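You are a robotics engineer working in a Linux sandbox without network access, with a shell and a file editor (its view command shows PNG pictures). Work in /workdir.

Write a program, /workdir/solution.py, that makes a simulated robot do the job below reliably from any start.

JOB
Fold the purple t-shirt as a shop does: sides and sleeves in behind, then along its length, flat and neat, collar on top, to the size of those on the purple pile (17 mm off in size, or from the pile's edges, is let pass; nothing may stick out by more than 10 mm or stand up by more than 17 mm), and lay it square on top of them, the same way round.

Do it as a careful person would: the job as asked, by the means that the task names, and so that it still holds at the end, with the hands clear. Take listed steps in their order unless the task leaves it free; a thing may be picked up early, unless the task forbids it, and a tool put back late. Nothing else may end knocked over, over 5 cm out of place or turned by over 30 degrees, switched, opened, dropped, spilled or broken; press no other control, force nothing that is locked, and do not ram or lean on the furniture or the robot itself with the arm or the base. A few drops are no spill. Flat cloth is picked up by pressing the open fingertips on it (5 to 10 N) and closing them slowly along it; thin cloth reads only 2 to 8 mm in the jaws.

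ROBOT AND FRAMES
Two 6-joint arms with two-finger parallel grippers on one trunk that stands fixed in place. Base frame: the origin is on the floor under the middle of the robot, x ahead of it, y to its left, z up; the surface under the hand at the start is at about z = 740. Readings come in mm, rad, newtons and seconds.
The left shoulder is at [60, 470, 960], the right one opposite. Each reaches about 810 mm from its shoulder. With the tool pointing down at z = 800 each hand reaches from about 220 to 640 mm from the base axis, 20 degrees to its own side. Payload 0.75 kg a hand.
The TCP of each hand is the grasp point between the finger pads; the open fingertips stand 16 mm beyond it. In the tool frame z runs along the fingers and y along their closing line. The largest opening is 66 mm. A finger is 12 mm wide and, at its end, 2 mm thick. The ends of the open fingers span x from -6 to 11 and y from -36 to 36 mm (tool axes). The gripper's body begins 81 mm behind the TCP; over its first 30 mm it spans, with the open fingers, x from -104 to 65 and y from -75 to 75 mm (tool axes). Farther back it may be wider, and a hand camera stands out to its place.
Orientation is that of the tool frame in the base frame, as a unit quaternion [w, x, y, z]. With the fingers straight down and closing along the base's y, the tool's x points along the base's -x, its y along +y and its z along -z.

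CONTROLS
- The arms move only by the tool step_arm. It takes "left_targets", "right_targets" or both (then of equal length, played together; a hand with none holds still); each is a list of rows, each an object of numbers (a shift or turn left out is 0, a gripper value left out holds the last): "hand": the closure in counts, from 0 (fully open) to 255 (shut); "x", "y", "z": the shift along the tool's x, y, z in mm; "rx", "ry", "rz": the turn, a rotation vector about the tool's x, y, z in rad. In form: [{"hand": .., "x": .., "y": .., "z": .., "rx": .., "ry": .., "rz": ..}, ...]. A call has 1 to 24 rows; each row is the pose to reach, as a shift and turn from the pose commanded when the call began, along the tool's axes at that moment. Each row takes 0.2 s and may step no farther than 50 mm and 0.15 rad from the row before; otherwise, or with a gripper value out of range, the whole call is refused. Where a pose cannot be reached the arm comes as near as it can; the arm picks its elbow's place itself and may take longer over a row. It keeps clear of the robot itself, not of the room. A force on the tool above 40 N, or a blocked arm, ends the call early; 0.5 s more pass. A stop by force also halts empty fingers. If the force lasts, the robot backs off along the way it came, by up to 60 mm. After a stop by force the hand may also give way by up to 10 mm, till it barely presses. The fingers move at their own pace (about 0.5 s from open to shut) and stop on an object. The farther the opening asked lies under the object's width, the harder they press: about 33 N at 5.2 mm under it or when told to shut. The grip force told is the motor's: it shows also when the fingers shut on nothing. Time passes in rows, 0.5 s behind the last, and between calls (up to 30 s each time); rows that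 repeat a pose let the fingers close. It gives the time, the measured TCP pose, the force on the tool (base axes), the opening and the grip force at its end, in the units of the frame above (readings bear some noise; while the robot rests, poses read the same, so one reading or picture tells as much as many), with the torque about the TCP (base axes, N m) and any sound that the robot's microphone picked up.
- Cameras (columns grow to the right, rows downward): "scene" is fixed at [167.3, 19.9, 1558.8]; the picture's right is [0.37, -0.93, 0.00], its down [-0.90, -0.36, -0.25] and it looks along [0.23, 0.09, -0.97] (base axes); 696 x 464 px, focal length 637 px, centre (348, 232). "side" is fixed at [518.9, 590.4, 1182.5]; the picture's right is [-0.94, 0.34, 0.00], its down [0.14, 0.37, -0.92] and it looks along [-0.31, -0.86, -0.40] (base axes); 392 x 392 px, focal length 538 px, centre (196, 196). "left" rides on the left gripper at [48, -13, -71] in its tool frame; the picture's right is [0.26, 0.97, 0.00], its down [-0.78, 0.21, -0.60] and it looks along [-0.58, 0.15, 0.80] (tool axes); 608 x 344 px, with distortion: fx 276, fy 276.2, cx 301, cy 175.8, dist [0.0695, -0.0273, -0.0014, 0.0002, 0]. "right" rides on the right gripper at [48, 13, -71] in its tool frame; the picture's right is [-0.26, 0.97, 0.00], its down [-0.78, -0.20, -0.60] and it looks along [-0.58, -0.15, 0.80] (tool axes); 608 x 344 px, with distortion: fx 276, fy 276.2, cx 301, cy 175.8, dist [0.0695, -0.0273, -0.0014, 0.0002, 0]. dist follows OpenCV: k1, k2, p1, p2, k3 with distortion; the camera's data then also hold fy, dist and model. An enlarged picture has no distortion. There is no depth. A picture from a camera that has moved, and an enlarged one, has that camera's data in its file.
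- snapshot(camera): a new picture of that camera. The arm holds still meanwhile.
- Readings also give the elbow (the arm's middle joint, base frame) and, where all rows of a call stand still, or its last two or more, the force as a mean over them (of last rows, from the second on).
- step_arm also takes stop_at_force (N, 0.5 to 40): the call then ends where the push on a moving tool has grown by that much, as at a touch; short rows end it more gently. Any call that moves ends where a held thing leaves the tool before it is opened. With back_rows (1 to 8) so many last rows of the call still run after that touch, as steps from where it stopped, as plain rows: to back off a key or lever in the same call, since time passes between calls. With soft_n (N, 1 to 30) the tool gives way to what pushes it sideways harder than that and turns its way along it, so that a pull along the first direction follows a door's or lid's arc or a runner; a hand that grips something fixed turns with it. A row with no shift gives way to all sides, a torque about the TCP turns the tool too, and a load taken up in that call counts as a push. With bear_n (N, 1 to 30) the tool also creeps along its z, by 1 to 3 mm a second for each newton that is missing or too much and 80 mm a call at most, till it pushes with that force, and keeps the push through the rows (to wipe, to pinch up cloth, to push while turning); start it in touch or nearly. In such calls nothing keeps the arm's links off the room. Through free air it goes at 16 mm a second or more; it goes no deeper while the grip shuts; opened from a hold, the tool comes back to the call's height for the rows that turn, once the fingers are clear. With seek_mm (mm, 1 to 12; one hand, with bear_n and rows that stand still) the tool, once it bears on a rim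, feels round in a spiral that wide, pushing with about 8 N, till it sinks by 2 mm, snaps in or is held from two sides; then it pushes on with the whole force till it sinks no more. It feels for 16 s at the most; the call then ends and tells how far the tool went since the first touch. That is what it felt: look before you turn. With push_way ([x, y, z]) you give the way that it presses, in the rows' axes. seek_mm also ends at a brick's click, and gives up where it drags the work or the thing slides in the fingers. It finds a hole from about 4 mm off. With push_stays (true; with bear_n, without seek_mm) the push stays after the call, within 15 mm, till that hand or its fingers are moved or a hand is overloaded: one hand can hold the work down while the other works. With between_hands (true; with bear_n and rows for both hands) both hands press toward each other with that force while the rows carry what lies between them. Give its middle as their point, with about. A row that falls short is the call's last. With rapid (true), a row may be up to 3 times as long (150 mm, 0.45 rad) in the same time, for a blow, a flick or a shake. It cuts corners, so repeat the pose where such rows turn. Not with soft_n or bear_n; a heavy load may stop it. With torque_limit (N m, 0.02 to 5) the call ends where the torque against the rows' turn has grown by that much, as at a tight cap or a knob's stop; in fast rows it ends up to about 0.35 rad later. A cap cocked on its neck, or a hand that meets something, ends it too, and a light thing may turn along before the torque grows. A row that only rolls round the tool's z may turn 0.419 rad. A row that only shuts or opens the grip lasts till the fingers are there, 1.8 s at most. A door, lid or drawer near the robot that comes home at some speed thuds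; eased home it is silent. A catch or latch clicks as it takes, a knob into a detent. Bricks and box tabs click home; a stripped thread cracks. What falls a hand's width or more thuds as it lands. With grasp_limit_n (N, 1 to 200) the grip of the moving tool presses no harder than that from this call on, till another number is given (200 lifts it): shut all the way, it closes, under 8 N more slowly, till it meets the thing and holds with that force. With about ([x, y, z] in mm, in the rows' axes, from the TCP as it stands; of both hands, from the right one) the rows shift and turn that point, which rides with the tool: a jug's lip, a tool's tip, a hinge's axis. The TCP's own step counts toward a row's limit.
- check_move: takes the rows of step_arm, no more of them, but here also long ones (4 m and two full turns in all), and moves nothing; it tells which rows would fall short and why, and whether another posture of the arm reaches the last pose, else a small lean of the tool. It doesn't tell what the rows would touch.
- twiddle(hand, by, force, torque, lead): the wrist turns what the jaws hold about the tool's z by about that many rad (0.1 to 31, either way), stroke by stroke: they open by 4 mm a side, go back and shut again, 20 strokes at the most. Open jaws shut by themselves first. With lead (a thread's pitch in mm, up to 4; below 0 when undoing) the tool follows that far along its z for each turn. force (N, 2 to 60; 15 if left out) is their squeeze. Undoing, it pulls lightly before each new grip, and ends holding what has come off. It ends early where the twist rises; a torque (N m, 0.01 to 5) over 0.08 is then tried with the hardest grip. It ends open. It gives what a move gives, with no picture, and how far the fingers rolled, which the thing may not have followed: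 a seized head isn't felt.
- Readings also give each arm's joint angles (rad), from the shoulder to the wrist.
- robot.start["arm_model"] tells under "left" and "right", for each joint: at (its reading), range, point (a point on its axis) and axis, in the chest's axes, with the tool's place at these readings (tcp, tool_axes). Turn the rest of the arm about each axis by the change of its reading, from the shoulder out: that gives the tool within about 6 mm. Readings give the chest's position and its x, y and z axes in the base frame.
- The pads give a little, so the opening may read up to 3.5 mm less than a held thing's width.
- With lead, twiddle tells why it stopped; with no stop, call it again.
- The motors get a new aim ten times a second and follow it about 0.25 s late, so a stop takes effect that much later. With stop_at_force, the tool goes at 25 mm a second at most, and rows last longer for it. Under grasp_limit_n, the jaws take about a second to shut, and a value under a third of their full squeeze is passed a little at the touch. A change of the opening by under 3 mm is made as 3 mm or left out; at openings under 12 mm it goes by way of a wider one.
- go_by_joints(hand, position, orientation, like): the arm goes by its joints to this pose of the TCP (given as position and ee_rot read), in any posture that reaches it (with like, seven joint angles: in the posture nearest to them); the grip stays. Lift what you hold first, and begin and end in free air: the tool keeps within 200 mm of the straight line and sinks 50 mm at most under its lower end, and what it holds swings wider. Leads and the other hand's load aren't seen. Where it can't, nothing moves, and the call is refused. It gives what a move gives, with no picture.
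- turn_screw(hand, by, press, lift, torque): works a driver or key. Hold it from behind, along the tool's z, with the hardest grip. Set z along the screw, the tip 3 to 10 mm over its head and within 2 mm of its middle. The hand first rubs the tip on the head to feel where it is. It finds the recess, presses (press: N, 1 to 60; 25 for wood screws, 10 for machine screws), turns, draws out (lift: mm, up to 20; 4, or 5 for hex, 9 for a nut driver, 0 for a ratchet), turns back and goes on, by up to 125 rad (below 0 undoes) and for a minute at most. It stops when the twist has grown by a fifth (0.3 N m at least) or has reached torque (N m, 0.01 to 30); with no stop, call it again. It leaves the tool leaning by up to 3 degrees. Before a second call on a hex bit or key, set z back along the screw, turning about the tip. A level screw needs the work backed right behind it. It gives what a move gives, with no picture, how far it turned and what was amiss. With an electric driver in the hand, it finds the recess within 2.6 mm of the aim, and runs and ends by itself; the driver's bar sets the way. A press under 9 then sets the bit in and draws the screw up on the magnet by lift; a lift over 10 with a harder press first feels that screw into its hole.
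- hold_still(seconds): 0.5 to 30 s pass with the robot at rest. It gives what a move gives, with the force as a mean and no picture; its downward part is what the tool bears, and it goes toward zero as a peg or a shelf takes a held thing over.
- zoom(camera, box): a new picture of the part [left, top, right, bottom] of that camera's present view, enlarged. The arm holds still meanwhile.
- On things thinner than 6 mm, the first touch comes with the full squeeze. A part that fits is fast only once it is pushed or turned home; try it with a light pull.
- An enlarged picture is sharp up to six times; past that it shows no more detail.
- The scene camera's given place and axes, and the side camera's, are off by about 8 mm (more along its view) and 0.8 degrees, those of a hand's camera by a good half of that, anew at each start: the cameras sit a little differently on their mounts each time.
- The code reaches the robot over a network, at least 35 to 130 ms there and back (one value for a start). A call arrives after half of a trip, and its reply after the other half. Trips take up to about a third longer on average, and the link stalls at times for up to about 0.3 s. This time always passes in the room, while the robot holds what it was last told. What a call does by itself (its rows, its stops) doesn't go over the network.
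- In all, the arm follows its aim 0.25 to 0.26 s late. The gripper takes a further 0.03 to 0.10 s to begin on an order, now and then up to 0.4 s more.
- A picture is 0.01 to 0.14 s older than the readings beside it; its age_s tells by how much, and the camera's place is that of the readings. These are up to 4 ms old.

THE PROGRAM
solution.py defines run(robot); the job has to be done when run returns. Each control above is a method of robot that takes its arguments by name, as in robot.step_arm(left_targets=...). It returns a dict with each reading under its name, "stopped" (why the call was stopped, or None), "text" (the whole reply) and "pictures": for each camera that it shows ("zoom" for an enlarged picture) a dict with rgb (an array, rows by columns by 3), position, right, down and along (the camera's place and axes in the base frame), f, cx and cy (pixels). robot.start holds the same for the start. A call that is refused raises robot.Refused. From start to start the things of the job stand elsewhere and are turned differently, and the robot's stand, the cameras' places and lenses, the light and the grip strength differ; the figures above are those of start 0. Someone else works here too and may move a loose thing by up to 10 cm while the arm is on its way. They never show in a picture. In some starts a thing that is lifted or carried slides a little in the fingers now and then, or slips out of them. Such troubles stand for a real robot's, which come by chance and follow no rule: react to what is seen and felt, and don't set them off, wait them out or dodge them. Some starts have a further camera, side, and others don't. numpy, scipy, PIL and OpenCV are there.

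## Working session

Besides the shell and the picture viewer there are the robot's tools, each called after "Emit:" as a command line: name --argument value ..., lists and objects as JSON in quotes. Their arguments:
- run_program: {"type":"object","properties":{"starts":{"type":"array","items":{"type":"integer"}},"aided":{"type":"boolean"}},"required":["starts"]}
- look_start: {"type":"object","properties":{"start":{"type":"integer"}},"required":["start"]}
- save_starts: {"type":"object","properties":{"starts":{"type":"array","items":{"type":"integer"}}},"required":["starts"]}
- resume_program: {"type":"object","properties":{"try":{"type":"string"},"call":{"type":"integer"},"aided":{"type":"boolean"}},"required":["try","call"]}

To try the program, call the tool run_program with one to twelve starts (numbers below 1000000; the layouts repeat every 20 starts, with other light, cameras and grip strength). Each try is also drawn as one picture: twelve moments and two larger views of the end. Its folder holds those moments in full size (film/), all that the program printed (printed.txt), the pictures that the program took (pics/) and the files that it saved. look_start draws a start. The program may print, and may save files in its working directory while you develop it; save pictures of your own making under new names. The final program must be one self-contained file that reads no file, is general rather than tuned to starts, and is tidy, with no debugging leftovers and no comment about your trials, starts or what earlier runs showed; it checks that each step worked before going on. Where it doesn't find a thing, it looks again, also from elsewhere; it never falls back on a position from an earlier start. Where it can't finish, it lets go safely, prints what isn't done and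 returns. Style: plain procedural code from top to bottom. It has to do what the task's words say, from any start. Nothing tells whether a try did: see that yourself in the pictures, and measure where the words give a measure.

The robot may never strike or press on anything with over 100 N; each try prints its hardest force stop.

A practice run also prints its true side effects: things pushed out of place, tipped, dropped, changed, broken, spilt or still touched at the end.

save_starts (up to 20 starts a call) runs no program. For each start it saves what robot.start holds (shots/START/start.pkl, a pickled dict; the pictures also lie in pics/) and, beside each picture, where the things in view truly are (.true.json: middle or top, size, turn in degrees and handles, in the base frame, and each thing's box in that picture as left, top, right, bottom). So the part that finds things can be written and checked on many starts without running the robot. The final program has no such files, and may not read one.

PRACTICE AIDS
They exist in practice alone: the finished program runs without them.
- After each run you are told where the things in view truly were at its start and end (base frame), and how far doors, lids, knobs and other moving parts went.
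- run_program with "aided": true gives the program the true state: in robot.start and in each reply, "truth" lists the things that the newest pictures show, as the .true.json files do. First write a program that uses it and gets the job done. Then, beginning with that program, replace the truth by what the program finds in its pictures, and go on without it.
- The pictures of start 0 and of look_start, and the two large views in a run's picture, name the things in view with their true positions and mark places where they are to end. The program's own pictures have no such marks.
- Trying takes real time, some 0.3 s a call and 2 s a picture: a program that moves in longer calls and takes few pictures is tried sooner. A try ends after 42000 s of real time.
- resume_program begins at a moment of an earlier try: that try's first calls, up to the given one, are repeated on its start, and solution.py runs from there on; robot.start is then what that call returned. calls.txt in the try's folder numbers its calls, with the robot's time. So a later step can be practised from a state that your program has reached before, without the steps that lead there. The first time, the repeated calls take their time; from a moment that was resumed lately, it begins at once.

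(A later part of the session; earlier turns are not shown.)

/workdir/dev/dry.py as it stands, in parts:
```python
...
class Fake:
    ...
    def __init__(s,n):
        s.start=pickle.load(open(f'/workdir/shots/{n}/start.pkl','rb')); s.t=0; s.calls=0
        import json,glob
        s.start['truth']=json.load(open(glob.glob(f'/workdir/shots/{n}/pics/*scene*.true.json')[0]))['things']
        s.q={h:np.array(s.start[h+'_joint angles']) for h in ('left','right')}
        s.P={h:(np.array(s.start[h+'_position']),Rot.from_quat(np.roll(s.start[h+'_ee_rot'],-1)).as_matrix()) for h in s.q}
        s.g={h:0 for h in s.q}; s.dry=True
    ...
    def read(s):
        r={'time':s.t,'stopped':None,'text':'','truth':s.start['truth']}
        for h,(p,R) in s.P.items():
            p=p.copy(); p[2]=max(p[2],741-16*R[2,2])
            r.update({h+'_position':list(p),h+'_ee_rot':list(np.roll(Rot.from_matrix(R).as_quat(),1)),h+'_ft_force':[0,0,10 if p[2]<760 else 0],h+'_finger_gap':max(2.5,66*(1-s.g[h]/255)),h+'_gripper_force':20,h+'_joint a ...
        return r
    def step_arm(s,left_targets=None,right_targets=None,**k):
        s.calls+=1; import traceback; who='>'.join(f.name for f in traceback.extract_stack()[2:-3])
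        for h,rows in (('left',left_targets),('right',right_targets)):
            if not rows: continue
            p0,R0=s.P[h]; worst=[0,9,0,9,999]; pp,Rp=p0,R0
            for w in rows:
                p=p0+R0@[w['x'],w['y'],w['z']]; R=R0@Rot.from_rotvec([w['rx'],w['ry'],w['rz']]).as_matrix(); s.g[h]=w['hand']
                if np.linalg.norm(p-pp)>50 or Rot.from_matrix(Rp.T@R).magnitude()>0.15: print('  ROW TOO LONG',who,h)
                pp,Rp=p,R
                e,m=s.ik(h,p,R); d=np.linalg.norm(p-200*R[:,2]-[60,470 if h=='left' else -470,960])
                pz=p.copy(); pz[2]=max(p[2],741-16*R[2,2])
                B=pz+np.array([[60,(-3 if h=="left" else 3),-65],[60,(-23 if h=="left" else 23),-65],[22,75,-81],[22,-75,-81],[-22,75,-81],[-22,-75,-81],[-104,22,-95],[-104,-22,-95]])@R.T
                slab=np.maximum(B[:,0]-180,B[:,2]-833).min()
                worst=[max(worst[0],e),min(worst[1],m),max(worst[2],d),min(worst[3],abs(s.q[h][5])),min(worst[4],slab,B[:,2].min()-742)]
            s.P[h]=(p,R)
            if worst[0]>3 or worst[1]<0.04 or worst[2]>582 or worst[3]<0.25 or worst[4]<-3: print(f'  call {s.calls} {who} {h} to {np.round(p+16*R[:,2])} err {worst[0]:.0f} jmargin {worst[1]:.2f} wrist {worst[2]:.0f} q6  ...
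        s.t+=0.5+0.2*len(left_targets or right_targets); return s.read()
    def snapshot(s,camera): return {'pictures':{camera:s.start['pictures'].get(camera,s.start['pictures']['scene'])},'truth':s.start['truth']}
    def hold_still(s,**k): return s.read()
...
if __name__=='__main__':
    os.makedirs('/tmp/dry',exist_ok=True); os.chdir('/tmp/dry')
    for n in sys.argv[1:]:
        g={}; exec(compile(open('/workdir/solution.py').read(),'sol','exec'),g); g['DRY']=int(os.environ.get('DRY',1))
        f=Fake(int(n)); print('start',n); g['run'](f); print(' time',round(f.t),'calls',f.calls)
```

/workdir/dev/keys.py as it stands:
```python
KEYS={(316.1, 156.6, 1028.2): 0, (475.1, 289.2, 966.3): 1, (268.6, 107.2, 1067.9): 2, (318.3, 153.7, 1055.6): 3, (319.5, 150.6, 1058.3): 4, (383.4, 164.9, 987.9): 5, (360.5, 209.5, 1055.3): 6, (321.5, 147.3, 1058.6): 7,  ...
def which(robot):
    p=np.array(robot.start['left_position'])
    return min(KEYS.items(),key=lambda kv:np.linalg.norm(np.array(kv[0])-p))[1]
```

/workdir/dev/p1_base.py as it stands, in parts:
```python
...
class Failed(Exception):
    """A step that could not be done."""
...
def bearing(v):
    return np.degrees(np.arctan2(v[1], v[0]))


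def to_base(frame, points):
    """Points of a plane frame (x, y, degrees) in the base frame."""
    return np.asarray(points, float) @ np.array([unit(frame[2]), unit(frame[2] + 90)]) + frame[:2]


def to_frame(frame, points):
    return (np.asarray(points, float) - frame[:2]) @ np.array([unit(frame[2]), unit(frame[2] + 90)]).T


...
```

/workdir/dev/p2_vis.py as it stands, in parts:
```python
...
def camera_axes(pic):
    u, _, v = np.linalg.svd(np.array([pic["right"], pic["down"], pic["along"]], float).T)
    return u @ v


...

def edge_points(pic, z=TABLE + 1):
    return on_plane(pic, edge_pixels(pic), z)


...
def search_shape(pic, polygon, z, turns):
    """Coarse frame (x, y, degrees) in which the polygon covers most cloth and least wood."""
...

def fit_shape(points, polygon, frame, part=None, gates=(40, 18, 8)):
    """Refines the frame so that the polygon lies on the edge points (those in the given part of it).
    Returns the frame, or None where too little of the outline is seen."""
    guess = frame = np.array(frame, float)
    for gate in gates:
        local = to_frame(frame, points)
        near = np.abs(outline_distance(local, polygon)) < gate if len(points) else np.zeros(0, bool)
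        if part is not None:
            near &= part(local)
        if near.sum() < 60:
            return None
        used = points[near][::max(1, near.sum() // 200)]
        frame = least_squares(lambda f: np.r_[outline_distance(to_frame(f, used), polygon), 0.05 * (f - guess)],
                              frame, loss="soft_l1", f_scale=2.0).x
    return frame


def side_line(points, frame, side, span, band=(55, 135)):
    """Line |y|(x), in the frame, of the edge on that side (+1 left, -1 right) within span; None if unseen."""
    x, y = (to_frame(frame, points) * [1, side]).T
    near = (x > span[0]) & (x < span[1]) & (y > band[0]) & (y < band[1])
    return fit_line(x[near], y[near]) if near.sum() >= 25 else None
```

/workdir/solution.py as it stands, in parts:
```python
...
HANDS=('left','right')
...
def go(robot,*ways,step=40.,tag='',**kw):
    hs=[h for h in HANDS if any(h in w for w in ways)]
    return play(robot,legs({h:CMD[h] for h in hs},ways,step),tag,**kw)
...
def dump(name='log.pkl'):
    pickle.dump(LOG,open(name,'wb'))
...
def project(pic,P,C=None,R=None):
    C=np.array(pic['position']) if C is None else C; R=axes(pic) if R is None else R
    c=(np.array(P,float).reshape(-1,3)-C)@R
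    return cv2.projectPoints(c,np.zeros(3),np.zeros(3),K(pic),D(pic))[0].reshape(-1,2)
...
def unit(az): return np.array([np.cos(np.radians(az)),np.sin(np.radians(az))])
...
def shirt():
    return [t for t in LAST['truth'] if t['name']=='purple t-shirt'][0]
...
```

```bash
cd /workdir/dev
cat > p3_move.py <<'E'

# ---------------------------------------------------------------- moving the arms

AIM = {}     # per hand: the commanded fingertip point, tool rotation and opening
NOW = {}     # the latest readings
MOUNT = {}   # per hand: its camera's place and axes in the tool frame
SCENE = np.zeros(3)   # plane frame that takes the scene camera's points to where the hands find them


class Slipped(Failed):
    """The cloth left the jaws."""


def tool_pose(hand):
    """Measured fingertip point and tool rotation."""
    axes = Rot.from_quat(np.roll(NOW[hand + "_ee_rot"], -1)).as_matrix()
    return np.array(NOW[hand + "_position"], float) + TIP * axes[:, 2], axes


def tip_of(hand):
    return tool_pose(hand)[0]


def facing(closing=90.0, tilt=0.0, toward=0.0, roll=0.0, side=1):
    """Tool rotation: jaws closing along an azimuth, fingers leaning by tilt toward an azimuth, then
    rolled about their own axis (degrees). With side -1 it is the mirror image in the base's x-z plane."""
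    upright = Rot.from_euler("z", closing - 90, degrees=True).as_matrix() @ np.diag([-1.0, 1, -1])
    lean = Rot.from_rotvec(np.r_[unit(toward - 90), 0] * np.radians(tilt)).as_matrix()
    mirror = np.diag([1.0, side, 1])
    return mirror @ lean @ upright @ Rot.from_euler("z", roll, degrees=True).as_matrix() @ mirror


def blend(a, b, share):
    return a @ Rot.from_rotvec(Rot.from_matrix(a.T @ b).as_rotvec() * share).as_matrix()


def stretch(hand, tip, axes):
    """Distance of the wrist from the shoulder."""
    return np.linalg.norm(np.array(tip, float) - WRIST * axes[:, 2] - SHOULDER[hand])


def leaning(hand, tip, closing, toward, least=0, side=1, limit=571):
    """The rotation with the least tilt toward the azimuth that reaches the point in comfort."""
    for tilt in range(least, 50):
        axes = facing(closing, tilt, toward, side=side)
        if stretch(hand, tip, axes) < limit:
            break
    return axes


def give(hand, point):
    """Millimetres by which the soft arm yields to one newton there."""
    return (np.linalg.norm(np.array(point[:2]) - SHOULDER[hand][:2]) / 560) ** 2 / 0.9


def plan_rows(ways, step):
    """Rows of poses from the commanded ones through the ways, for the hands named in them."""
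    last = {hand: AIM[hand] for hand in HANDS if any(hand in way for way in ways)}
    rows = []
    for way in ways:
        goal, count = {}, way.get("rows", 1)
        for hand, pose in last.items():
            asked = list(way.get(hand, ())) + [None] * 3
            goal[hand] = [old if new is None else new for old, new in zip(pose, asked)]
            goal[hand][0] = np.array(goal[hand][0], float)
            turn = Rot.from_matrix(pose[1].T @ goal[hand][1]).magnitude()
            count = max(count, np.linalg.norm(goal[hand][0] - pose[0]) / step, turn / 0.13)
        count = int(np.ceil(count))
        for share in np.arange(1, count + 1) / count:
            rows.append({hand: [pose[0] + share * (goal[hand][0] - pose[0]),
                                blend(pose[1], goal[hand][1], share), goal[hand][2]] for hand, pose in last.items()})
        last = goal
    return rows


def as_target(hand, pose):
    tip, axes, _ = AIM[hand]
    shift = axes.T @ ((pose[0] - TIP * pose[1][:, 2]) - (tip - TIP * axes[:, 2]))
    turn = Rot.from_matrix(axes.T @ pose[1]).as_rotvec()
    return dict(zip(("x", "y", "z", "rx", "ry", "rz"), map(float, np.r_[shift, turn])),
                hand=int(round(255 * (1 - pose[2] / 66))))


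def nearest_row(rows):
    def distance(row):
        return sum(np.linalg.norm(pose[0] - tip_of(hand))
                   + 100 * Rot.from_matrix(pose[1].T @ tool_pose(hand)[1]).magnitude() for hand, pose in row.items())
    return int(np.argmin([distance(row) for row in rows]))


def move(robot, *ways, step=40.0, retries=2, **options):
    """Plays ways of the form {hand: (fingertip point, rotation, opening), "rows": least number of rows};
    what is left out or None stays as it is."""
    rows = plan_rows(ways, step)
    while rows:
        part, rows = rows[:24], rows[24:]
        reply = robot.step_arm(**{hand + "_targets": [as_target(hand, row[hand]) for row in part]
                                  for hand in part[0]}, **options)
        NOW.update(reply)
        if not reply["stopped"]:
            short = "out of reach" in reply["text"]
            AIM.update(part[nearest_row(part)] if short else part[-1])
            trace(part)  #D
            if short and max(np.linalg.norm(pose[0] - AIM[hand][0]) for hand, pose in part[-1].items()) > 25:
                raise Failed("a pose was out of reach")
            continue
        reached = nearest_row(part)
        for hand, pose in part[reached].items():
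            AIM[hand] = [*tool_pose(hand), pose[2]]
        trace(part)  #D
        if "left the tool" in reply["stopped"]:
            raise Slipped("the cloth slipped out of the fingers")
        if retries == 0:
            raise Failed("an arm was stopped: " + reply["stopped"])
        retries -= 1
        rows = plan_rows(part[min(reached + 1, len(part) - 1):] + rows, step)


def shifted(hands, shift):
    return {hand: (AIM[hand][0] + shift,) for hand in hands}


def make_up(robot, goals, weights=(1, 1, 0), tolerance=2.5):
    """Makes up for what the soft arms lack to the fingertip points."""
    lack = {hand: np.clip((goal - tip_of(hand)) * weights, -18, 18) for hand, goal in goals.items()}
    if max(np.linalg.norm(v) for v in lack.values()) > tolerance:
        move(robot, {hand: (AIM[hand][0] + v,) for hand, v in lack.items()}, step=15)


def withdraw(robot, hands=HANDS):
    """Takes the hands up and aside, out of the scene camera's view of the shirt."""
    ways = [{}, {}]
    for hand in hands:
        rest = np.array([280, 310 * SIGN[hand], 950.0])
        tip = AIM[hand][0]
        ways[0][hand] = (np.r_[tip[:2] + 0.2 * (rest - tip)[:2], max(tip[2], 840)],)
        ways[1][hand] = (rest, facing(), 66)
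    move(robot, *ways)


def holds(hand):
    return NOW[hand + "_finger_gap"] > 0.7


# ---------------------------------------------------------------- looking

def picture(robot, camera):
    """A new picture; that of a hand's camera gets the calibrated place."""
    pic = dict(robot.snapshot(camera=camera)["pictures"][camera])
    if camera in MOUNT:
        tip, axes = tool_pose(camera)
        pic["position"] = tip + axes @ (MOUNT[camera] - [0, 0, TIP])
    return pic


def scene_edges(robot, z=TABLE + 3):
    return to_base(SCENE, edge_points(picture(robot, "scene"), z))


def fingertip_corners(shade, hand):
    """Pixels of the four inner corners of the open fingertips, which are darker and greyer than all behind them."""
    shade = shade[:, ::SIGN[hand]]
    corners = []
    for (x0, x1, y0, y1), directions in (((130, 260, 50, 170), ((1, -1), (1, 0.27))),
                                         ((340, 470, 100, 230), ((-0.15, -1), (-1, -0.17)))):
        window = cv2.resize(np.ascontiguousarray(shade[y0:y1, x0:x1]), None, fx=4, fy=4, interpolation=cv2.INTER_CUBIC)
        dark = (window <= np.mean(np.percentile(window, [8, 75]))).astype(np.uint8)
        _, labels, stats, _ = cv2.connectedComponentsWithStats(cv2.morphologyEx(dark, cv2.MORPH_OPEN, np.ones((5, 5))))
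        finger = np.argwhere(labels == (1 + stats[1:, 4].argmax() if len(stats) > 1 else 0))[:, ::-1]
        for direction in directions:
            reach = finger @ direction / np.hypot(*direction)
            corners.append([x0, y0] + (finger[reach > reach.max() - 1.5].mean(0) - 1.5) / 4)
    corners = np.array(corners)
    if hand == "right":
        corners[:, 0] = shade.shape[1] - 1 - corners[:, 0]
    return corners


def calibrate_mount(hand, pics):
    """Finds the hand camera's place on its gripper from where it sees the open fingertips (last picture: now)."""
    axes = tool_pose(hand)[1].T @ camera_axes(pics[-1])
    tips = np.array([[5.8, -33.1, TIP], [-3.8, -32.9, TIP], [5.8, 33.1, TIP], [-3.8, 32.9, TIP]]) * [1, SIGN[hand], 1]
    nominal = np.array([48, -13 * SIGN[hand], -71.0])
    smooth = [cv2.GaussianBlur(pic["rgb"], (0, 0), 0.8).astype(np.float32) for pic in pics]
    shades = [2 * np.ptp(rgb, axis=2) + rgb.max(2) for rgb in smooth]
    best, MOUNT[hand] = 4.0, nominal
    for shade in shades + [np.max(shades, 0), np.median(shades, 0)]:
        seen = fingertip_corners(shade, hand)
        fit = least_squares(lambda place: (project(pics[-1], tips, place, axes) - seen).ravel(), nominal)
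        if np.abs(fit.fun).max() < best and np.linalg.norm(fit.x - nominal) < 20:
            best, MOUNT[hand] = np.abs(fit.fun).max(), fit.x
    log("mount", hand, MOUNT[hand], best)  #D


def corner_near(pic, expected, direction, radius=45):
    """The cloth's farthest point along the azimuth near the expected corner; None if there is no edge."""
    points = edge_points(pic)
    points = points[np.linalg.norm(points - expected, axis=1) < radius]
    if len(points) < 10:
        return None
    reach = points @ unit(direction)
    log("corner", points[reach > reach.max() - 2].mean(0) - expected)  #D
    return points[reach > reach.max() - 2].mean(0)


def shirt_outline(creases):
    """Outline of the shirt with the sides folded at the creases {side: line |y|(x)}."""
    halves = []
    for side in (1, -1):
        half = HALF_SHIRT
        if side in creases:
            hem, shoulder = np.polyval(creases[side], [0, SHOULDER_X])
            shoulder_x = np.interp(shoulder, HALF_SHIRT[7:2:-1, 1], HALF_SHIRT[7:2:-1, 0])
            half = np.vstack([(0, hem), (shoulder_x, shoulder), HALF_SHIRT[7:]])
        halves.append(half * [1, side])
    return np.vstack([halves[0], halves[1][-2::-1]])


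def locate_shirt(robot, creases, guess=None, part=None):
    """Frame of the shirt: the middle of its hem and the direction of its collar."""
    outline = shirt_outline(creases)
    for attempt in range(3):
        pic = picture(robot, "scene")
        if guess is None or attempt:
            rough = search_shape(pic, outline, TABLE + 3, range(-40, 41, 4))
            guess = np.r_[to_base(SCENE, rough[:2]), rough[2] + SCENE[2]]
        frame = fit_shape(to_base(SCENE, edge_points(pic, TABLE + 3)), outline, guess, part)
        if frame is not None:
            log("shirt", frame)  #D
            return frame
        if all(AIM[hand][2] > 0 for hand in HANDS):
            move(robot, {hand: ([250, (340 + 40 * attempt) * SIGN[hand], 1000], facing()) for hand in HANDS})
    raise Failed("the shirt was not found")


def survey(robot):
    """Finds the shirt and ties the scene camera to the hands, which look at the sleeves from close by."""
    pics = {hand: [robot.start["pictures"][hand]] for hand in HANDS if hand in robot.start["pictures"]}
    withdraw(robot)
    for hand in HANDS:
        pics.setdefault(hand, []).append(picture(robot, hand))
    frame = locate_shirt(robot, {})
    expected = {hand: to_base(frame, SLEEVE_CORNER * [1, SIGN[hand]]) for hand in HANDS}
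    for height in (850, 785):
        way = {}
        for hand, corner in expected.items():
            tip = np.r_[corner - [12, 8 * SIGN[hand]], height]
            way[hand] = (tip, leaning(hand, tip, 90, -20, side=SIGN[hand]))
        move(robot, way)
        for hand in HANDS:
            pics[hand].append(picture(robot, hand))
    found = {}
    for hand in HANDS:
        calibrate_mount(hand, pics[hand])
        near = to_base(frame, SLEEVE_CORNER * [1, SIGN[hand]])
        points = edge_points(picture(robot, hand))
        local = fit_shape(points[np.linalg.norm(points - near, axis=1) < 100], SHIRT, frame, gates=(40, 15, 6))
        found[hand] = near if local is None else to_base(local, SLEEVE_CORNER * [1, SIGN[hand]])
    turn = np.clip(bearing(found["left"] - found["right"]) - bearing(expected["left"] - expected["right"]), -3, 3)
    shift = sum(found.values()) / 2 - to_base([0, 0, turn], sum(expected.values()) / 2)
    SCENE[:] = [*shift, turn]
    log("survey", *found.values(), to_base(SCENE, frame[:2]), frame[2] + turn)  #D
    withdraw(robot)
    return np.r_[to_base(SCENE, frame[:2]), frame[2] + turn]

E
cat > p4_side.py <<'E'

# ---------------------------------------------------------------- folding the sides in

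HEM_X = 236.0        # nearest that an upright hand may come to the robot's trunk
PINCH_Y = 78.0       # a hem corner this far across is in reach of the other side's upright hand
FOLD_Y = 35.0        # the shirt's middle lies this far toward the side that is being folded


def slide(robot, hand, point, shift):
    """Presses the open fingertips on the shirt and slides it over the table."""
    way = shift / np.linalg.norm(shift)
    far = max((point, point + shift), key=lambda p: np.linalg.norm(p - SHOULDER[hand][:2]))
    outward = bearing(far - SHOULDER[hand][:2])
    closing = (outward + 90 if np.linalg.norm(far - SHOULDER[hand][:2]) > 565 else bearing(shift)) % 180
    axes = leaning(hand, [*far, TABLE - 6], closing, outward)
    move(robot, {hand: ([*point, 800], axes, 66)}, {hand: ([*point, 762],)},
         {hand: ([*point, TABLE + 3 - 8 * give(hand, point)],), "rows": 3})
    start = tip_of(hand)
    move(robot, shifted([hand], np.r_[shift + 12 * way, 0]), step=22)
    make_up(robot, {hand: start + np.r_[shift + 4 * way, 0]}, tolerance=6)
    move(robot, shifted([hand], np.r_[-10 * way, 30]), shifted([hand], np.r_[-20 * way, 90]))
    withdraw(robot, [hand])


def pinch(robot, grips):
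    """Pinches up corners of the cloth: one fingertip on the cloth, the other on the table beside it.
    A grip has the corner, its direction (pointing), the closing azimuth (outward), depth and axes.
    Returns how far from where it was expected each hand found its corner."""
    def middle(grip, corner):
        return corner + unit(grip["outward"]) * (5 - grip["depth"] / 2)

    move(robot, *[{hand: ([*middle(g, g["corner"]), z], g["axes"], 66) for hand, g in grips.items()} for z in (815, 768)])
    found = {hand: corner_near(picture(robot, hand), g["corner"], g["pointing"]) for hand, g in grips.items()}
    if any(corner is None for corner in found.values()):
        raise Slipped("a corner of the shirt was not where it seemed to be")
    spots = {hand: middle(g, found[hand]) for hand, g in grips.items()}
    move(robot, {**{hand: ([*spots[hand], 756], None, g["depth"] + 10) for hand, g in grips.items()}, "rows": 3})
    move(robot, {**{hand: ([*(AIM[hand][0][:2] + spot - tip_of(hand)[:2]), TABLE - 11 * give(hand, spot)],)
                    for hand, spot in spots.items()}, "rows": 3})
    light = {hand: NOW[hand + "_ft_force"][2] for hand in grips if NOW[hand + "_ft_force"][2] < 7}
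    if light:
        move(robot, {hand: (AIM[hand][0] - [0, 0, min(10 - force, 8) * give(hand, spots[hand])],)
                     for hand, force in light.items()})
    move(robot, {**{hand: (AIM[hand][0] - np.r_[unit(g["outward"]) * (g["depth"] / 4 + 1.5), 0], None, 0)
                    for hand, g in grips.items()}, "rows": 4}, {"rows": 2}, grasp_limit_n=30)
    if not all(holds(hand) for hand in grips):
        raise Slipped("a pinch came up empty")
    return {hand: found[hand] - g["corner"] for hand, g in grips.items()}


def let_go(robot, hands, way):
    """Opens the jaws a little and takes them off the cloth, along the way and up."""
    near, far = {}, {}
    for hand in hands:
        tip, axes, _ = AIM[hand]
        near[hand] = (tip + np.r_[5 * way, 3], None, 24)
        clear = tip + np.r_[12 * way, 65]
        inward = (SHOULDER[hand] - clear) * [1, 1, 0]
        far[hand] = (clear + inward / np.linalg.norm(inward) * np.clip(stretch(hand, clear, axes) - 574, 0, 30),)
    move(robot, {**near, "rows": 2}, {**far, "rows": 3})


def bring_in_reach(robot, frame, creases, side):
    """Slides the shirt until the hand from the other side can pinch this side's hem corner."""
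    for _ in range(3):
        shift = np.array([HEM_X, side * PINCH_Y]) - to_base(frame, HEM_CORNER * [1, side])
        if -25 < shift[0] < 6 and -9 < side * shift[1] < 40:
            break
        lead = (55 if creases else 135) * shift / np.linalg.norm(shift)
        slide(robot, HANDS[side > 0], to_base(frame, [235, 0]) + lead, shift)
        frame = locate_shirt(robot, creases, frame + [*shift, 0])
        mark(robot, "slid")  #D
    return frame


def flap_ways(lifts, shares):
    """Ways along arches; each lift has its two ends (fingertip points), the rotations there and a relative height."""
    ways = []
    for share in shares:
        done, way = (1 - np.cos(np.pi * share)) / 2, {}
        for hand, (start, end, first, last, height) in lifts.items():
            span = np.linalg.norm((end - start)[:2])
            rise = min(height * span / 2 * np.sin(np.pi * share), 8 + 1.3 * span * done)
            way[hand] = (start + done * (end - start) + [0, 0, rise], blend(first, last, done))
        ways.append(way)
    return ways


def fold_side(robot, frame, creases, side, wanted):
    """Folds one side with its sleeve onto the back, along the wanted line |y|(x). The hand of that side
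    takes the sleeve, the other one the hem. Returns the shirt's frame and the crease as they came out."""
    sleeve, hem = HANDS[::side]
    mirror = np.array([1, side])
    frame = bring_in_reach(robot, frame, creases, side)
    turn = side * frame[2]
    grips = {hem: dict(corner=to_base(frame, HEM_CORNER * mirror), pointing=side * (135 + turn),
                       outward=side * (120 + turn), depth=25, axes=facing(120 + turn, side=side)),
             sleeve: dict(corner=to_base(frame, SLEEVE_CORNER * mirror), pointing=side * (75 + turn),
                          outward=side * (75 + turn), depth=16)}
    grips[sleeve]["axes"] = leaning(sleeve, [*grips[sleeve]["corner"], 730], 75 + turn, turn - 15, side=side)
    offsets = pinch(robot, grips)
    held = {hem: HEM_CORNER - 23 * unit(120), sleeve: SLEEVE_CORNER - 14 * unit(75)}

    # Draw the shirt toward this side, from where both hands reach the whole way over.
    frame = np.array([HEM_X, side * FOLD_Y, 0])
    starts = {hand: np.r_[to_base(frame, held[hand] * mirror) + 0.7 * offsets[hand], 750] for hand in grips}
    first = {hem: leaning(hem, starts[hem], 92, 86, side=side), sleeve: facing(75, 22, 80, side=side)}
    move(robot, {hand: ([*tip_of(hand)[:2], 750],) for hand in grips},
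         {hand: (starts[hand], first[hand]) for hand in grips}, step=28)
    make_up(robot, starts)
    if not all(holds(hand) for hand in grips):
        raise Slipped("the cloth slipped out of the fingers")
    beside_flap = lambda points: side * points[:, 1] < 55
    frame = locate_shirt(robot, creases, frame, beside_flap)
    mark(robot, "dragged")  #D

    ends = {}
    for hand, spare in ((hem, 5), (sleeve, 7)):
        x, y = held[hand]
        ends[hand] = np.r_[to_base(frame, mirror * [x, 2 * (np.polyval(wanted, x) + spare) - y]) + 0.5 * offsets[hand], 757]
    last = {hem: leaning(hem, ends[hem], 80, 88, least=25, side=side),
            sleeve: leaning(sleeve, ends[sleeve], 85, -32, least=15, side=side)}
    lifts = {hand: (starts[hand] - [0, 0, 4], ends[hand], first[hand], last[hand], height)
             for hand, height in ((hem, 0.85), (sleeve, 0.75))}
    move(robot, *flap_ways(lifts, np.arange(1, 13) / 12), step=30)
    make_up(robot, ends, tolerance=5)

    # The crease follows the hands by half their way: set it where it belongs before letting go.
    for _ in range(2):
        points = scene_edges(robot, TABLE + 5)
        seen = fit_shape(points, shirt_outline(creases), frame, beside_flap, gates=(15, 8))
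        frame = frame if seen is None else seen
        crease = side_line(points, frame, side, (10, 420))
        if crease is None:
            break
        excess = {hand: np.clip(np.polyval(crease - wanted, held[hand][0]), -8, 12) for hand in grips}
        log("crease", np.polyval(crease, [0, 215, 430]), *excess.values())  #D
        if max(abs(e) for e in excess.values()) < 2.5:
            break
        move(robot, {hand: (AIM[hand][0] - [0, side * 2 * e, 0],) for hand, e in excess.items()}, step=12)
    mark(robot, "fixed")  #D
    move(robot, {hand: (AIM[hand][0] + [0, 0, np.clip(753 - tip_of(hand)[2], -15, 0)],) for hand in grips})
    let_go(robot, grips, np.array([0, -side]))
    withdraw(robot)
    frame = locate_shirt(robot, creases, frame, beside_flap)
    crease = side_line(scene_edges(robot, TABLE + 5), frame, side, (10, 420))
    mark(robot, "side")  #D
    if crease is None:
        raise Failed("a side did not stay folded")
    log("folded", np.polyval(crease, [0, 215, 430]), np.polyval(wanted, [0, 215, 430]))  #D
    return frame, crease

E
cat > p5_len.py <<'E'

# ---------------------------------------------------------------- folding it along its length

SCOOP_TILT, SCOOP_OPENING = 58.0, 56.0


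def lower_finger(axes, opening):
    """From between the fingertips to the lower one."""
    return -np.sign(axes[2, 1]) * axes[:, 1] * (opening / 2 + 1)


def scoop(robot, grips):
    """Slides each hand's lower finger over the table and under an edge of the cloth, then shuts the jaws.
    A grip has the place on the edge, the edge's outward azimuth, the tool's axes, the depth for the lower
    finger and the distance from the hem (or None). Returns per hand the place on the edge that it found."""
    def inward(hand):
        return unit(bearing(grips[hand]["axes"][:, 2]))

    def lower_tip(hand):
        return tip_of(hand) + lower_finger(tool_pose(hand)[1], SCOOP_OPENING)

    def advance(depths, extra=0):
        way = {}
        for hand in grips:
            lack = places[hand] + (depths[hand] + extra) * inward(hand) - lower_tip(hand)[:2]
            way[hand] = (AIM[hand][0] + np.r_[lack, -np.clip(lower_tip(hand)[2] - TABLE - 3, 0, 6)],)
        move(robot, way, step=12)
        log("scoop", *[np.r_[to_frame([*places[h], bearing(inward(h))], lower_tip(h)[:2]), lower_tip(h)[2]] for h in grips])  #D

    places = {hand: g["place"] for hand, g in grips.items()}
    move(robot, *[{**{hand: (np.r_[places[hand] - 30 * inward(hand), z] - lower_finger(g["axes"], SCOOP_OPENING),
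                             g["axes"], SCOOP_OPENING) for hand, g in grips.items()}, "rows": rows}
                  for z, rows in ((820, 1), (762, 1), (TABLE - 5, 3))])
    for hand, g in grips.items():
        edge_frame = np.r_[g["place"], g["outward"]]
        out, along = to_frame(edge_frame, edge_points(picture(robot, hand), lower_tip(hand)[2] + 1)).T
        along = along * SIGN[hand]
        on_edge = (np.abs(out) < 22) & (along < 0) & (along > -45)
        if on_edge.sum() < 10:
            raise Slipped("the cloth's edge was not where it seemed to be")
        offset = np.array([np.median(out[on_edge]), 0])
        if g["from_hem"] is not None:
            on_hem = (out < offset[0] - 10) & (out > offset[0] - 55) & (np.abs(along - g["from_hem"]) < 22)
            if on_hem.sum() >= 10:
                offset[1] = SIGN[hand] * (np.median(along[on_hem]) - g["from_hem"])
        log("edge", hand, offset)  #D
        places[hand] = to_base(edge_frame, offset)
    advance({hand: -8 for hand in grips}, extra=3)
    advance({hand: g["depth"] for hand, g in grips.items()})
    mark(robot, "under", *grips)  #D
    move(robot, {**{hand: (tip_of(hand) - [0, 0, 3], None, 0) for hand in grips}, "rows": 4}, {"rows": 2},
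         grasp_limit_n=30)
    mark(robot, "scooped", *grips)  #D
    if not all(holds(hand) for hand in grips):
        raise Slipped("the fingers did not get under the cloth")
    return places


def draw_out(robot, hands):
    """Lifts the upper fingers off the cloth and draws the lower ones out from under it."""
    move(robot, {**{hand: (AIM[hand][0] - lower_finger(AIM[hand][1], 24), None, 32) for hand in hands}, "rows": 3})
    mark(robot, "opened", *hands)  #D
    back = {hand: -unit(bearing(AIM[hand][1][:, 2])) for hand in hands}
    move(robot, {hand: (AIM[hand][0] + np.r_[55 * back[hand], 0],) for hand in hands},
         {hand: (AIM[hand][0] + np.r_[70 * back[hand], 60],) for hand in hands}, step=18)
    mark(robot, "drawn", *hands)  #D


def fold_length(robot, frame, creases, length):
    """Takes the hem by its two corners and lays it on the shoulders. Returns the packet's frame (its middle
    and the direction of its collar) and its length."""
    from_hem, yaw = V("from_hem", 22), V("yaw", 15)
    grips = {}
    for hand, side in SIGN.items():
        pointing = side * frame[2] - 90 - yaw
        grips[hand] = dict(place=to_base(frame, [from_hem, side * np.polyval(creases[side], from_hem)]),
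                           outward=frame[2] + 90 * side, depth=V("hem_depth", 18), from_hem=from_hem,
                           axes=facing(pointing + 180, SCOOP_TILT, pointing, side=side))
    places = scoop(robot, grips)

    hem_x = V("hem_x", 423)
    starts, ends = {}, {}
    for hand, side in SIGN.items():
        starts[hand] = tip_of(hand)
        x, y = to_frame(frame, starts[hand][:2] - places[hand] + grips[hand]["place"])
        ends[hand] = np.r_[to_base(frame, [hem_x - x, y + side * V("spread", 2)]) + 0.5 * (places[hand] - grips[hand]["place"]), 774]
        log("held", hand, x, y)  #D
    ways = []
    for share in np.arange(1, 17) / 16:
        done, way = (1 - np.cos(np.pi * share)) / 2, {}
        for hand, side in SIGN.items():
            span = np.linalg.norm(ends[hand] - starts[hand])
            rise = min(V("arch", 0.8) * span / 2 * np.sin(np.pi * share), 12 + 1.4 * span * done)
            pointing = side * frame[2] - 90 - yaw + (yaw + 30) * done
            way[hand] = (starts[hand] + done * (ends[hand] - starts[hand]) + [0, 0, rise],
                         facing(pointing + 180, SCOOP_TILT + 18 * np.sin(np.pi * share), pointing, -180 * share, side))
        ways.append(way)
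    move(robot, *ways[:8], step=30)
    mark(robot, "apex", *HANDS)  #D
    move(robot, *ways[8:], step=30)
    make_up(robot, ends, (1, 1, 1), tolerance=4)
    mark(robot, "hem_laid", *HANDS)  #D
    draw_out(robot, HANDS)
    move(robot, {hand: (AIM[hand][0] + [-80, 40 * side, 50], facing(90, 45, -90, -90, side)) for hand, side in SIGN.items()})
    withdraw(robot)

    points = scene_edges(robot, TABLE + 8)
    mark(robot, "packet")  #D
    x, y = to_frame(frame, points).T
    on_fold = (np.abs(y) < 70) & (x > 150) & (x < 290)
    lines = [side_line(points, frame, side, (240, 420)) for side in (1, -1)]
    if on_fold.sum() < 20 or any(line is None for line in lines):
        raise Failed("the fold along the length did not come out")
    fold_x = np.median(x[on_fold])
    length = HALF_SHIRT[:, 0].max() - fold_x
    middle = (lines[0] - lines[1]) / 2
    width = np.polyval(lines[0] + lines[1], fold_x + length / 2)
    packet = np.r_[to_base(frame, [fold_x + length / 2, np.polyval(middle, fold_x + length / 2)]),
                   frame[2] + np.degrees(middle[0])]
    log("packet", packet, length, width, np.polyval(lines[0] + lines[1], [240, 420]), np.polyval(middle, [240, 420]))  #D
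    return packet, np.array([length, width])

E
cat > p6_pile.py <<'E'

# ---------------------------------------------------------------- laying it on the pile

PILE_TOP = 782.0


def take_packet(robot, packet, size, side):
    """The hand on the pile's side takes that edge of the packet while the other one holds it down.
    Returns the held point in the packet's frame."""
    hand, other = HANDS[::side]
    grip_x = V("grip_x", 103) - size[0] / 2
    if V("pin", 1):
        spot = to_base(packet, [grip_x, -10 * side])
        outward = bearing(spot - SHOULDER[other][:2])
        axes = leaning(other, [*spot, TABLE], (outward + 90) % 180, outward)
        move(robot, {other: ([*spot, 830], axes, 40)}, {other: ([*spot, 785],)}, {other: ([*spot, TABLE + 6],), "rows": 3})
    pointing = side * packet[2] - 90
    grip = dict(place=to_base(packet, [grip_x, side * size[1] / 2]), outward=packet[2] + 90 * side,
                depth=V("depth", 26), from_hem=None, axes=facing(pointing + 180, SCOOP_TILT, pointing, side=side))
    place = scoop(robot, {hand: grip})[hand]
    held = to_frame(packet, tip_of(hand)[:2] - place + grip["place"])
    log("held", held, size)  #D
    withdraw(robot, [other])
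    return held


def turn_onto_pile(robot, held, size, packet, pile, side):
    """Lifts the packet by its edge and lays it on the pile as one turns a page, so that its front comes up."""
    hand = HANDS[side < 0]
    hanging = abs(held[1]) + size[1] / 2
    top = PILE_TOP + 18 + hanging
    start, turn, mirror = tip_of(hand), side * packet[2], np.array([1, side])
    move(robot, {hand: ([*(start[:2] + mirror * [-40, 30]), TABLE + 0.75 * hanging], facing(90 + turn, 35, turn - 75, side=side))},
         {hand: ([*(start[:2] + mirror * [-100, 150]), top + 15], facing(90 + turn, 12, turn - 70, side=side))}, step=30)
    mark(robot, "hanging", hand)  #D
    across, tilt = 90 + side * pile[2], V("lay_tilt", 62)
    far = size[1] / 2 + V("drag", 25)
    move(robot, {hand: ([*to_base(pile, [held[0], side * far]), top + 15], facing(across, side=side))}, step=35)
    ways = []
    for share in np.arange(9) / 8:
        angle = np.pi / 2 * share
        tip = to_base(pile, [held[0], side * (far - hanging * np.sin(angle) ** 1.35)])
        ways.append({hand: ([*tip, PILE_TOP + 18 + (hanging - 18) * max(np.cos(angle), 0) ** 1.35],
                            facing(across, tilt * min(1, share * 8 / 7), across, side=side))})
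    end = np.r_[to_base(pile, held * [1, -1]), PILE_TOP + 15]
    move(robot, *ways, {hand: (end,)}, step=26)
    make_up(robot, {hand: end}, (1, 1, 1))
    mark(robot, "laid", hand)  #D
    draw_out(robot, [hand])


def view_pile(robot, pile, side):
    """A picture of the pile from above; the hand always comes there by the same way."""
    hand = HANDS[side < 0]
    tip = np.r_[pile[:2] - [np.interp(pile[0], [300, 460], [0, 70]), 13 * side], 1040]
    axes = facing(90, 22, 180)
    move(robot, {hand: (tip - [20, 40 * side, 50], axes, 66)}, {hand: (tip,), "rows": 3})
    return picture(robot, hand)


def nudge(robot, pile, shift, turn, side):
    """Presses the open fingertips on the packet and slides it on the pile."""
    hand = HANDS[side < 0]
    spot = pile[:2] - shift
    move(robot, {hand: ([*spot, 870], facing(90 + pile[2]), 66)}, {hand: ([*spot, 825],)},
         {hand: ([*spot, PILE_TOP + V("nudge_z", 2)],), "rows": 3})
    start = tip_of(hand)
    move(robot, {hand: (AIM[hand][0] + np.r_[shift, 0], facing(90 + pile[2] + turn)), "rows": 3})
    make_up(robot, {hand: start + np.r_[shift, 0]})
    move(robot, {hand: (tip_of(hand) + [0, 0, 15],)}, {hand: (tip_of(hand) + [0, 0, 90],)}, step=20)

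E
cat > p7_run.py <<'E'

def run(robot):
    NOW.update(robot.start)
    for hand in HANDS:
        AIM[hand] = [*tool_pose(hand), 66]
    frame = survey(robot)
    pile, size = true_pile(robot), np.array([229.0, 189.0])
    side = 1
    view_pile(robot, pile, side); mark(robot, "before", "left", scene=False)
    withdraw(robot)
    creases = {}
    taper = 4 / SHOULDER_X
    frame, creases[-1] = fold_side(robot, frame, creases, -1, np.array([taper, size[1] / 2 - 4]))
    wanted = np.array([2 * taper, size[1] - 8]) - creases[-1]
    frame, creases[1] = fold_side(robot, frame, creases, 1, wanted)
    packet, made = fold_length(robot, frame, creases, size[0])
    view_pile(robot, pile, side); mark(robot, "before", "left", scene=False)
    withdraw(robot)
    held = take_packet(robot, packet, made, side)
    turn_onto_pile(robot, held, made, packet, pile, side)
    view_pile(robot, pile, side); mark(robot, "after", "left")
    nudge(robot, pile, 12 * unit(V("nudge_az", 0)), V("nudge_turn", 0), side)
    view_pile(robot, pile, side); mark(robot, "nudged", "left")
    withdraw(robot)
E
cat > dbg.py <<'E'

import pickle, sys, traceback
DRY = False
LOG = []
OUT = open("out.txt", "w")
VAR = {}
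def V(name, default): return VAR.get(name, default)
def fmt(a):
    if isinstance(a, str): return a
    try: return str(np.round(np.array(a, float), 1).tolist())
    except Exception: return str(a)
def log(*a): print(*map(fmt, a), file=OUT, flush=True)
def trace(part):
    who = [f.name for f in traceback.extract_stack()[:-2] if f.name not in ('<module>', 'run', '_run')][-2:]
    o = f"  t={NOW['time']:.1f} {'>'.join(who)}"
    for h in part[0]:
        o += f" | {h[0]} {fmt(tip_of(h))} e={fmt(tip_of(h)-part[-1][h][0])} F={np.round(NOW[h+'_ft_force']).astype(int).tolist()} g={NOW[h+'_finger_gap']}"
    if NOW['stopped']: o += ' STOP ' + NOW['stopped']; print('STOP', NOW['time'], who, NOW['stopped'][:70])
    if 'out of reach' in NOW['text']: o += ' SHORT ' + str([v for k, v in NOW.items() if 'out of reach' in k])[:200]; print('SHORT', NOW['time'], who)
    print(o, file=OUT, flush=True)
class Wrap:
    def __init__(s, r): s.r = r; s.start = r.start; s.Refused = r.Refused; s.tag = ''; s.truth = r.start.get('truth', [])
    def __getattr__(s, n):
        def f(**k):
            r = getattr(s.r, n)(**k); s.truth = r.get('truth', s.truth)
            tag = s.tag or [x.name for x in traceback.extract_stack()[:-1] if x.name not in ('picture', 'scene_edges', '<dictcomp>')][-1]
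            LOG.append((tag, dict(r), {h: list(AIM[h]) for h in AIM})); return r
        return f
def mark(robot, tag, *hands, scene=True):
    robot.tag = tag
    cams = list(hands) + (['side'] if scene and V('side', 0) else []) + (['scene'] if scene else [])
    for c in cams:
        p = picture(robot, c); LOG[-1][1]['pictures'] = {c: p}
    robot.tag = ''
    t = [t for t in robot.truth if t['name'] == 'purple t-shirt']
    if t and scene: log('#' + tag, 'own', [c[:2] for c in t[0]['own_corners']], 'neck', t[0]['neck'], 'top', t[0]['top_z'], 'c', t[0]['centre'])
PILES = {0:(380,494,31),1:(449,488,2),3:(357,418,-18),4:(319,380,22),5:(416,475,-28),6:(321,401,-4),7:(378,486,19),8:(398,431,-3),9:(361,522,15),10:(385,513,8),11:(330,419,31),12:(360,439,-17),13:(389,455,-8),14:(461,506,18),15:(385,490,10),16:(376,406,18),17:(306,505,-5),18:(463,511,11)}
def true_pile(robot): return np.array(PILES[VAR['start']], float)
_run = run
def run(robot):
    VAR['start'] = which(robot) if robot.start.get('time', 0) < 1 else -1
    VAR.update(VARIANTS.get(VAR['start'], {})); VAR.setdefault('side', VAR['start'] in (0, 1, 6, 7, 16))
    try: _run(Wrap(robot))
    except Failed as e: print('FAILED', e); log('FAILED', traceback.format_exc())
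    finally:
        if not DRY: pickle.dump(LOG, open('log.pkl', 'wb'))
E
cat > var.py <<'E'
VARIANTS = {0: {}, 1: dict(pin=0, nudge_az=90), 3: dict(hem_depth=26, nudge_az=180), 6: dict(arch=0.7, nudge_az=-90, depth=18),
            7: dict(hem_depth=24, arch=0.9, nudge_turn=6, drag=45), 16: dict(hem_depth=14, depth=36, lay_tilt=70, nudge_az=90),
            9: dict(yaw=5, from_hem=16, drag=8, nudge_az=-90, nudge_z=-3), 10: dict(spread=7, pin=0, nudge_turn=-6, nudge_z=6)}
E
cat > mk.sh <<'E'
#!/bin/bash
cd /workdir/dev
if [ "$1" = final ]; then cat p[1-7]_*.py | grep -v '#D$' > ../solution.py
else cat p[1-7]_*.py keys.py var.py dbg.py > ../solution.py; fi
python3 -m py_compile ../solution.py; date
E
chmod +x mk.sh; ./mk.sh
cat > dry2.py <<'E'
import sys,os,numpy as np
from dry import Fake
os.makedirs('/tmp/dry',exist_ok=True); os.chdir('/tmp/dry')
for n in sys.argv[1:]:
    g={}; exec(compile(open('/workdir/solution.py').read(),'sol','exec'),g); g['DRY']=True
    f=Fake(int(n))
    def loc(robot,creases,guess=None,part=None): return np.array([200,19.7,0.]) if guess is None else np.array(guess,float)
    g['locate_shirt']=loc; g['corner_near']=lambda pic,e,d,**k:e; g['fit_shape']=lambda p,poly,fr,*a,**k:np.array(fr,float)
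    g['side_line']=lambda *a,**k:np.array([4/431,90.5]); g['calibrate_mount']=lambda *a:None
    def edges(pic,z=0):
        fr=sys._getframe(1); L=fr.f_locals
        if fr.f_code.co_name=='scoop': return g['to_base'](L['edge_frame'],np.c_[np.zeros(60),np.linspace(-44,44,60)])
        return np.c_[np.full(60,236+218.),np.linspace(-20,90,60)]
    g['edge_points']=edges
    print('start',n); g['run'](f); print(' time',round(f.t),'calls',f.calls)
E
python3 dry2.py 0 6 9
```

```text
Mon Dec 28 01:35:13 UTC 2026
start 0
  call 14 run>fold_side>pinch left to [240. -72. 728.] err 0 jmargin 0.16 wrist 571 q6 1.20 clear -4
  call 28 run>fold_side>pinch right to [240.  72. 728.] err 0 jmargin 0.16 wrist 571 q6 1.20 clear -4
  call 40 run>fold_length right to [646. -25. 774.] err 9 jmargin 0.00 wrist 575 q6 0.44 clear 20
  call 41 run>fold_length>draw_out right to [649. -20. 785.] err 13 jmargin 0.00 wrist 580 q6 0.44 clear 23
  call 42 run>fold_length>draw_out right to [614. -80. 845.] err 7 jmargin 0.00 wrist 568 q6 0.45 clear 31
 time 132 calls 63
start 6
  call 14 run>fold_side>pinch left to [240. -72. 728.] err 0 jmargin 0.16 wrist 571 q6 1.20 clear -4
  call 28 run>fold_side>pinch right to [240.  72. 728.] err 0 jmargin 0.16 wrist 571 q6 1.20 clear -4
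  call 40 run>fold_length right to [646. -25. 774.] err 9 jmargin 0.00 wrist 575 q6 0.44 clear 20
  call 41 run>fold_length>draw_out right to [649. -20. 785.] err 13 jmargin 0.00 wrist 580 q6 0.44 clear 23
  call 42 run>fold_length>draw_out right to [614. -80. 845.] err 7 jmargin 0.00 wrist 568 q6 0.45 clear 31
 time 129 calls 63
start 9
  call 14 run>fold_side>pinch left to [240. -72. 728.] err 0 jmargin 0.16 wrist 571 q6 1.20 clear -4
  call 28 run>fold_side>pinch right to [240.  72. 728.] err 0 jmargin 0.16 wrist 571 q6 1.20 clear -4
  call 40 run>fold_length right to [646. -24. 774.] err 9 jmargin 0.00 wrist 576 q6 0.44 clear 20
  call 41 run>fold_length>draw_out right to [649. -18. 785.] err 13 jmargin 0.00 wrist 581 q6 0.44 clear 23
  call 42 run>fold_length>draw_out right to [614. -79. 845.] err 7 jmargin 0.00 wrist 569 q6 0.45 clear 31
 time 132 calls 63
```

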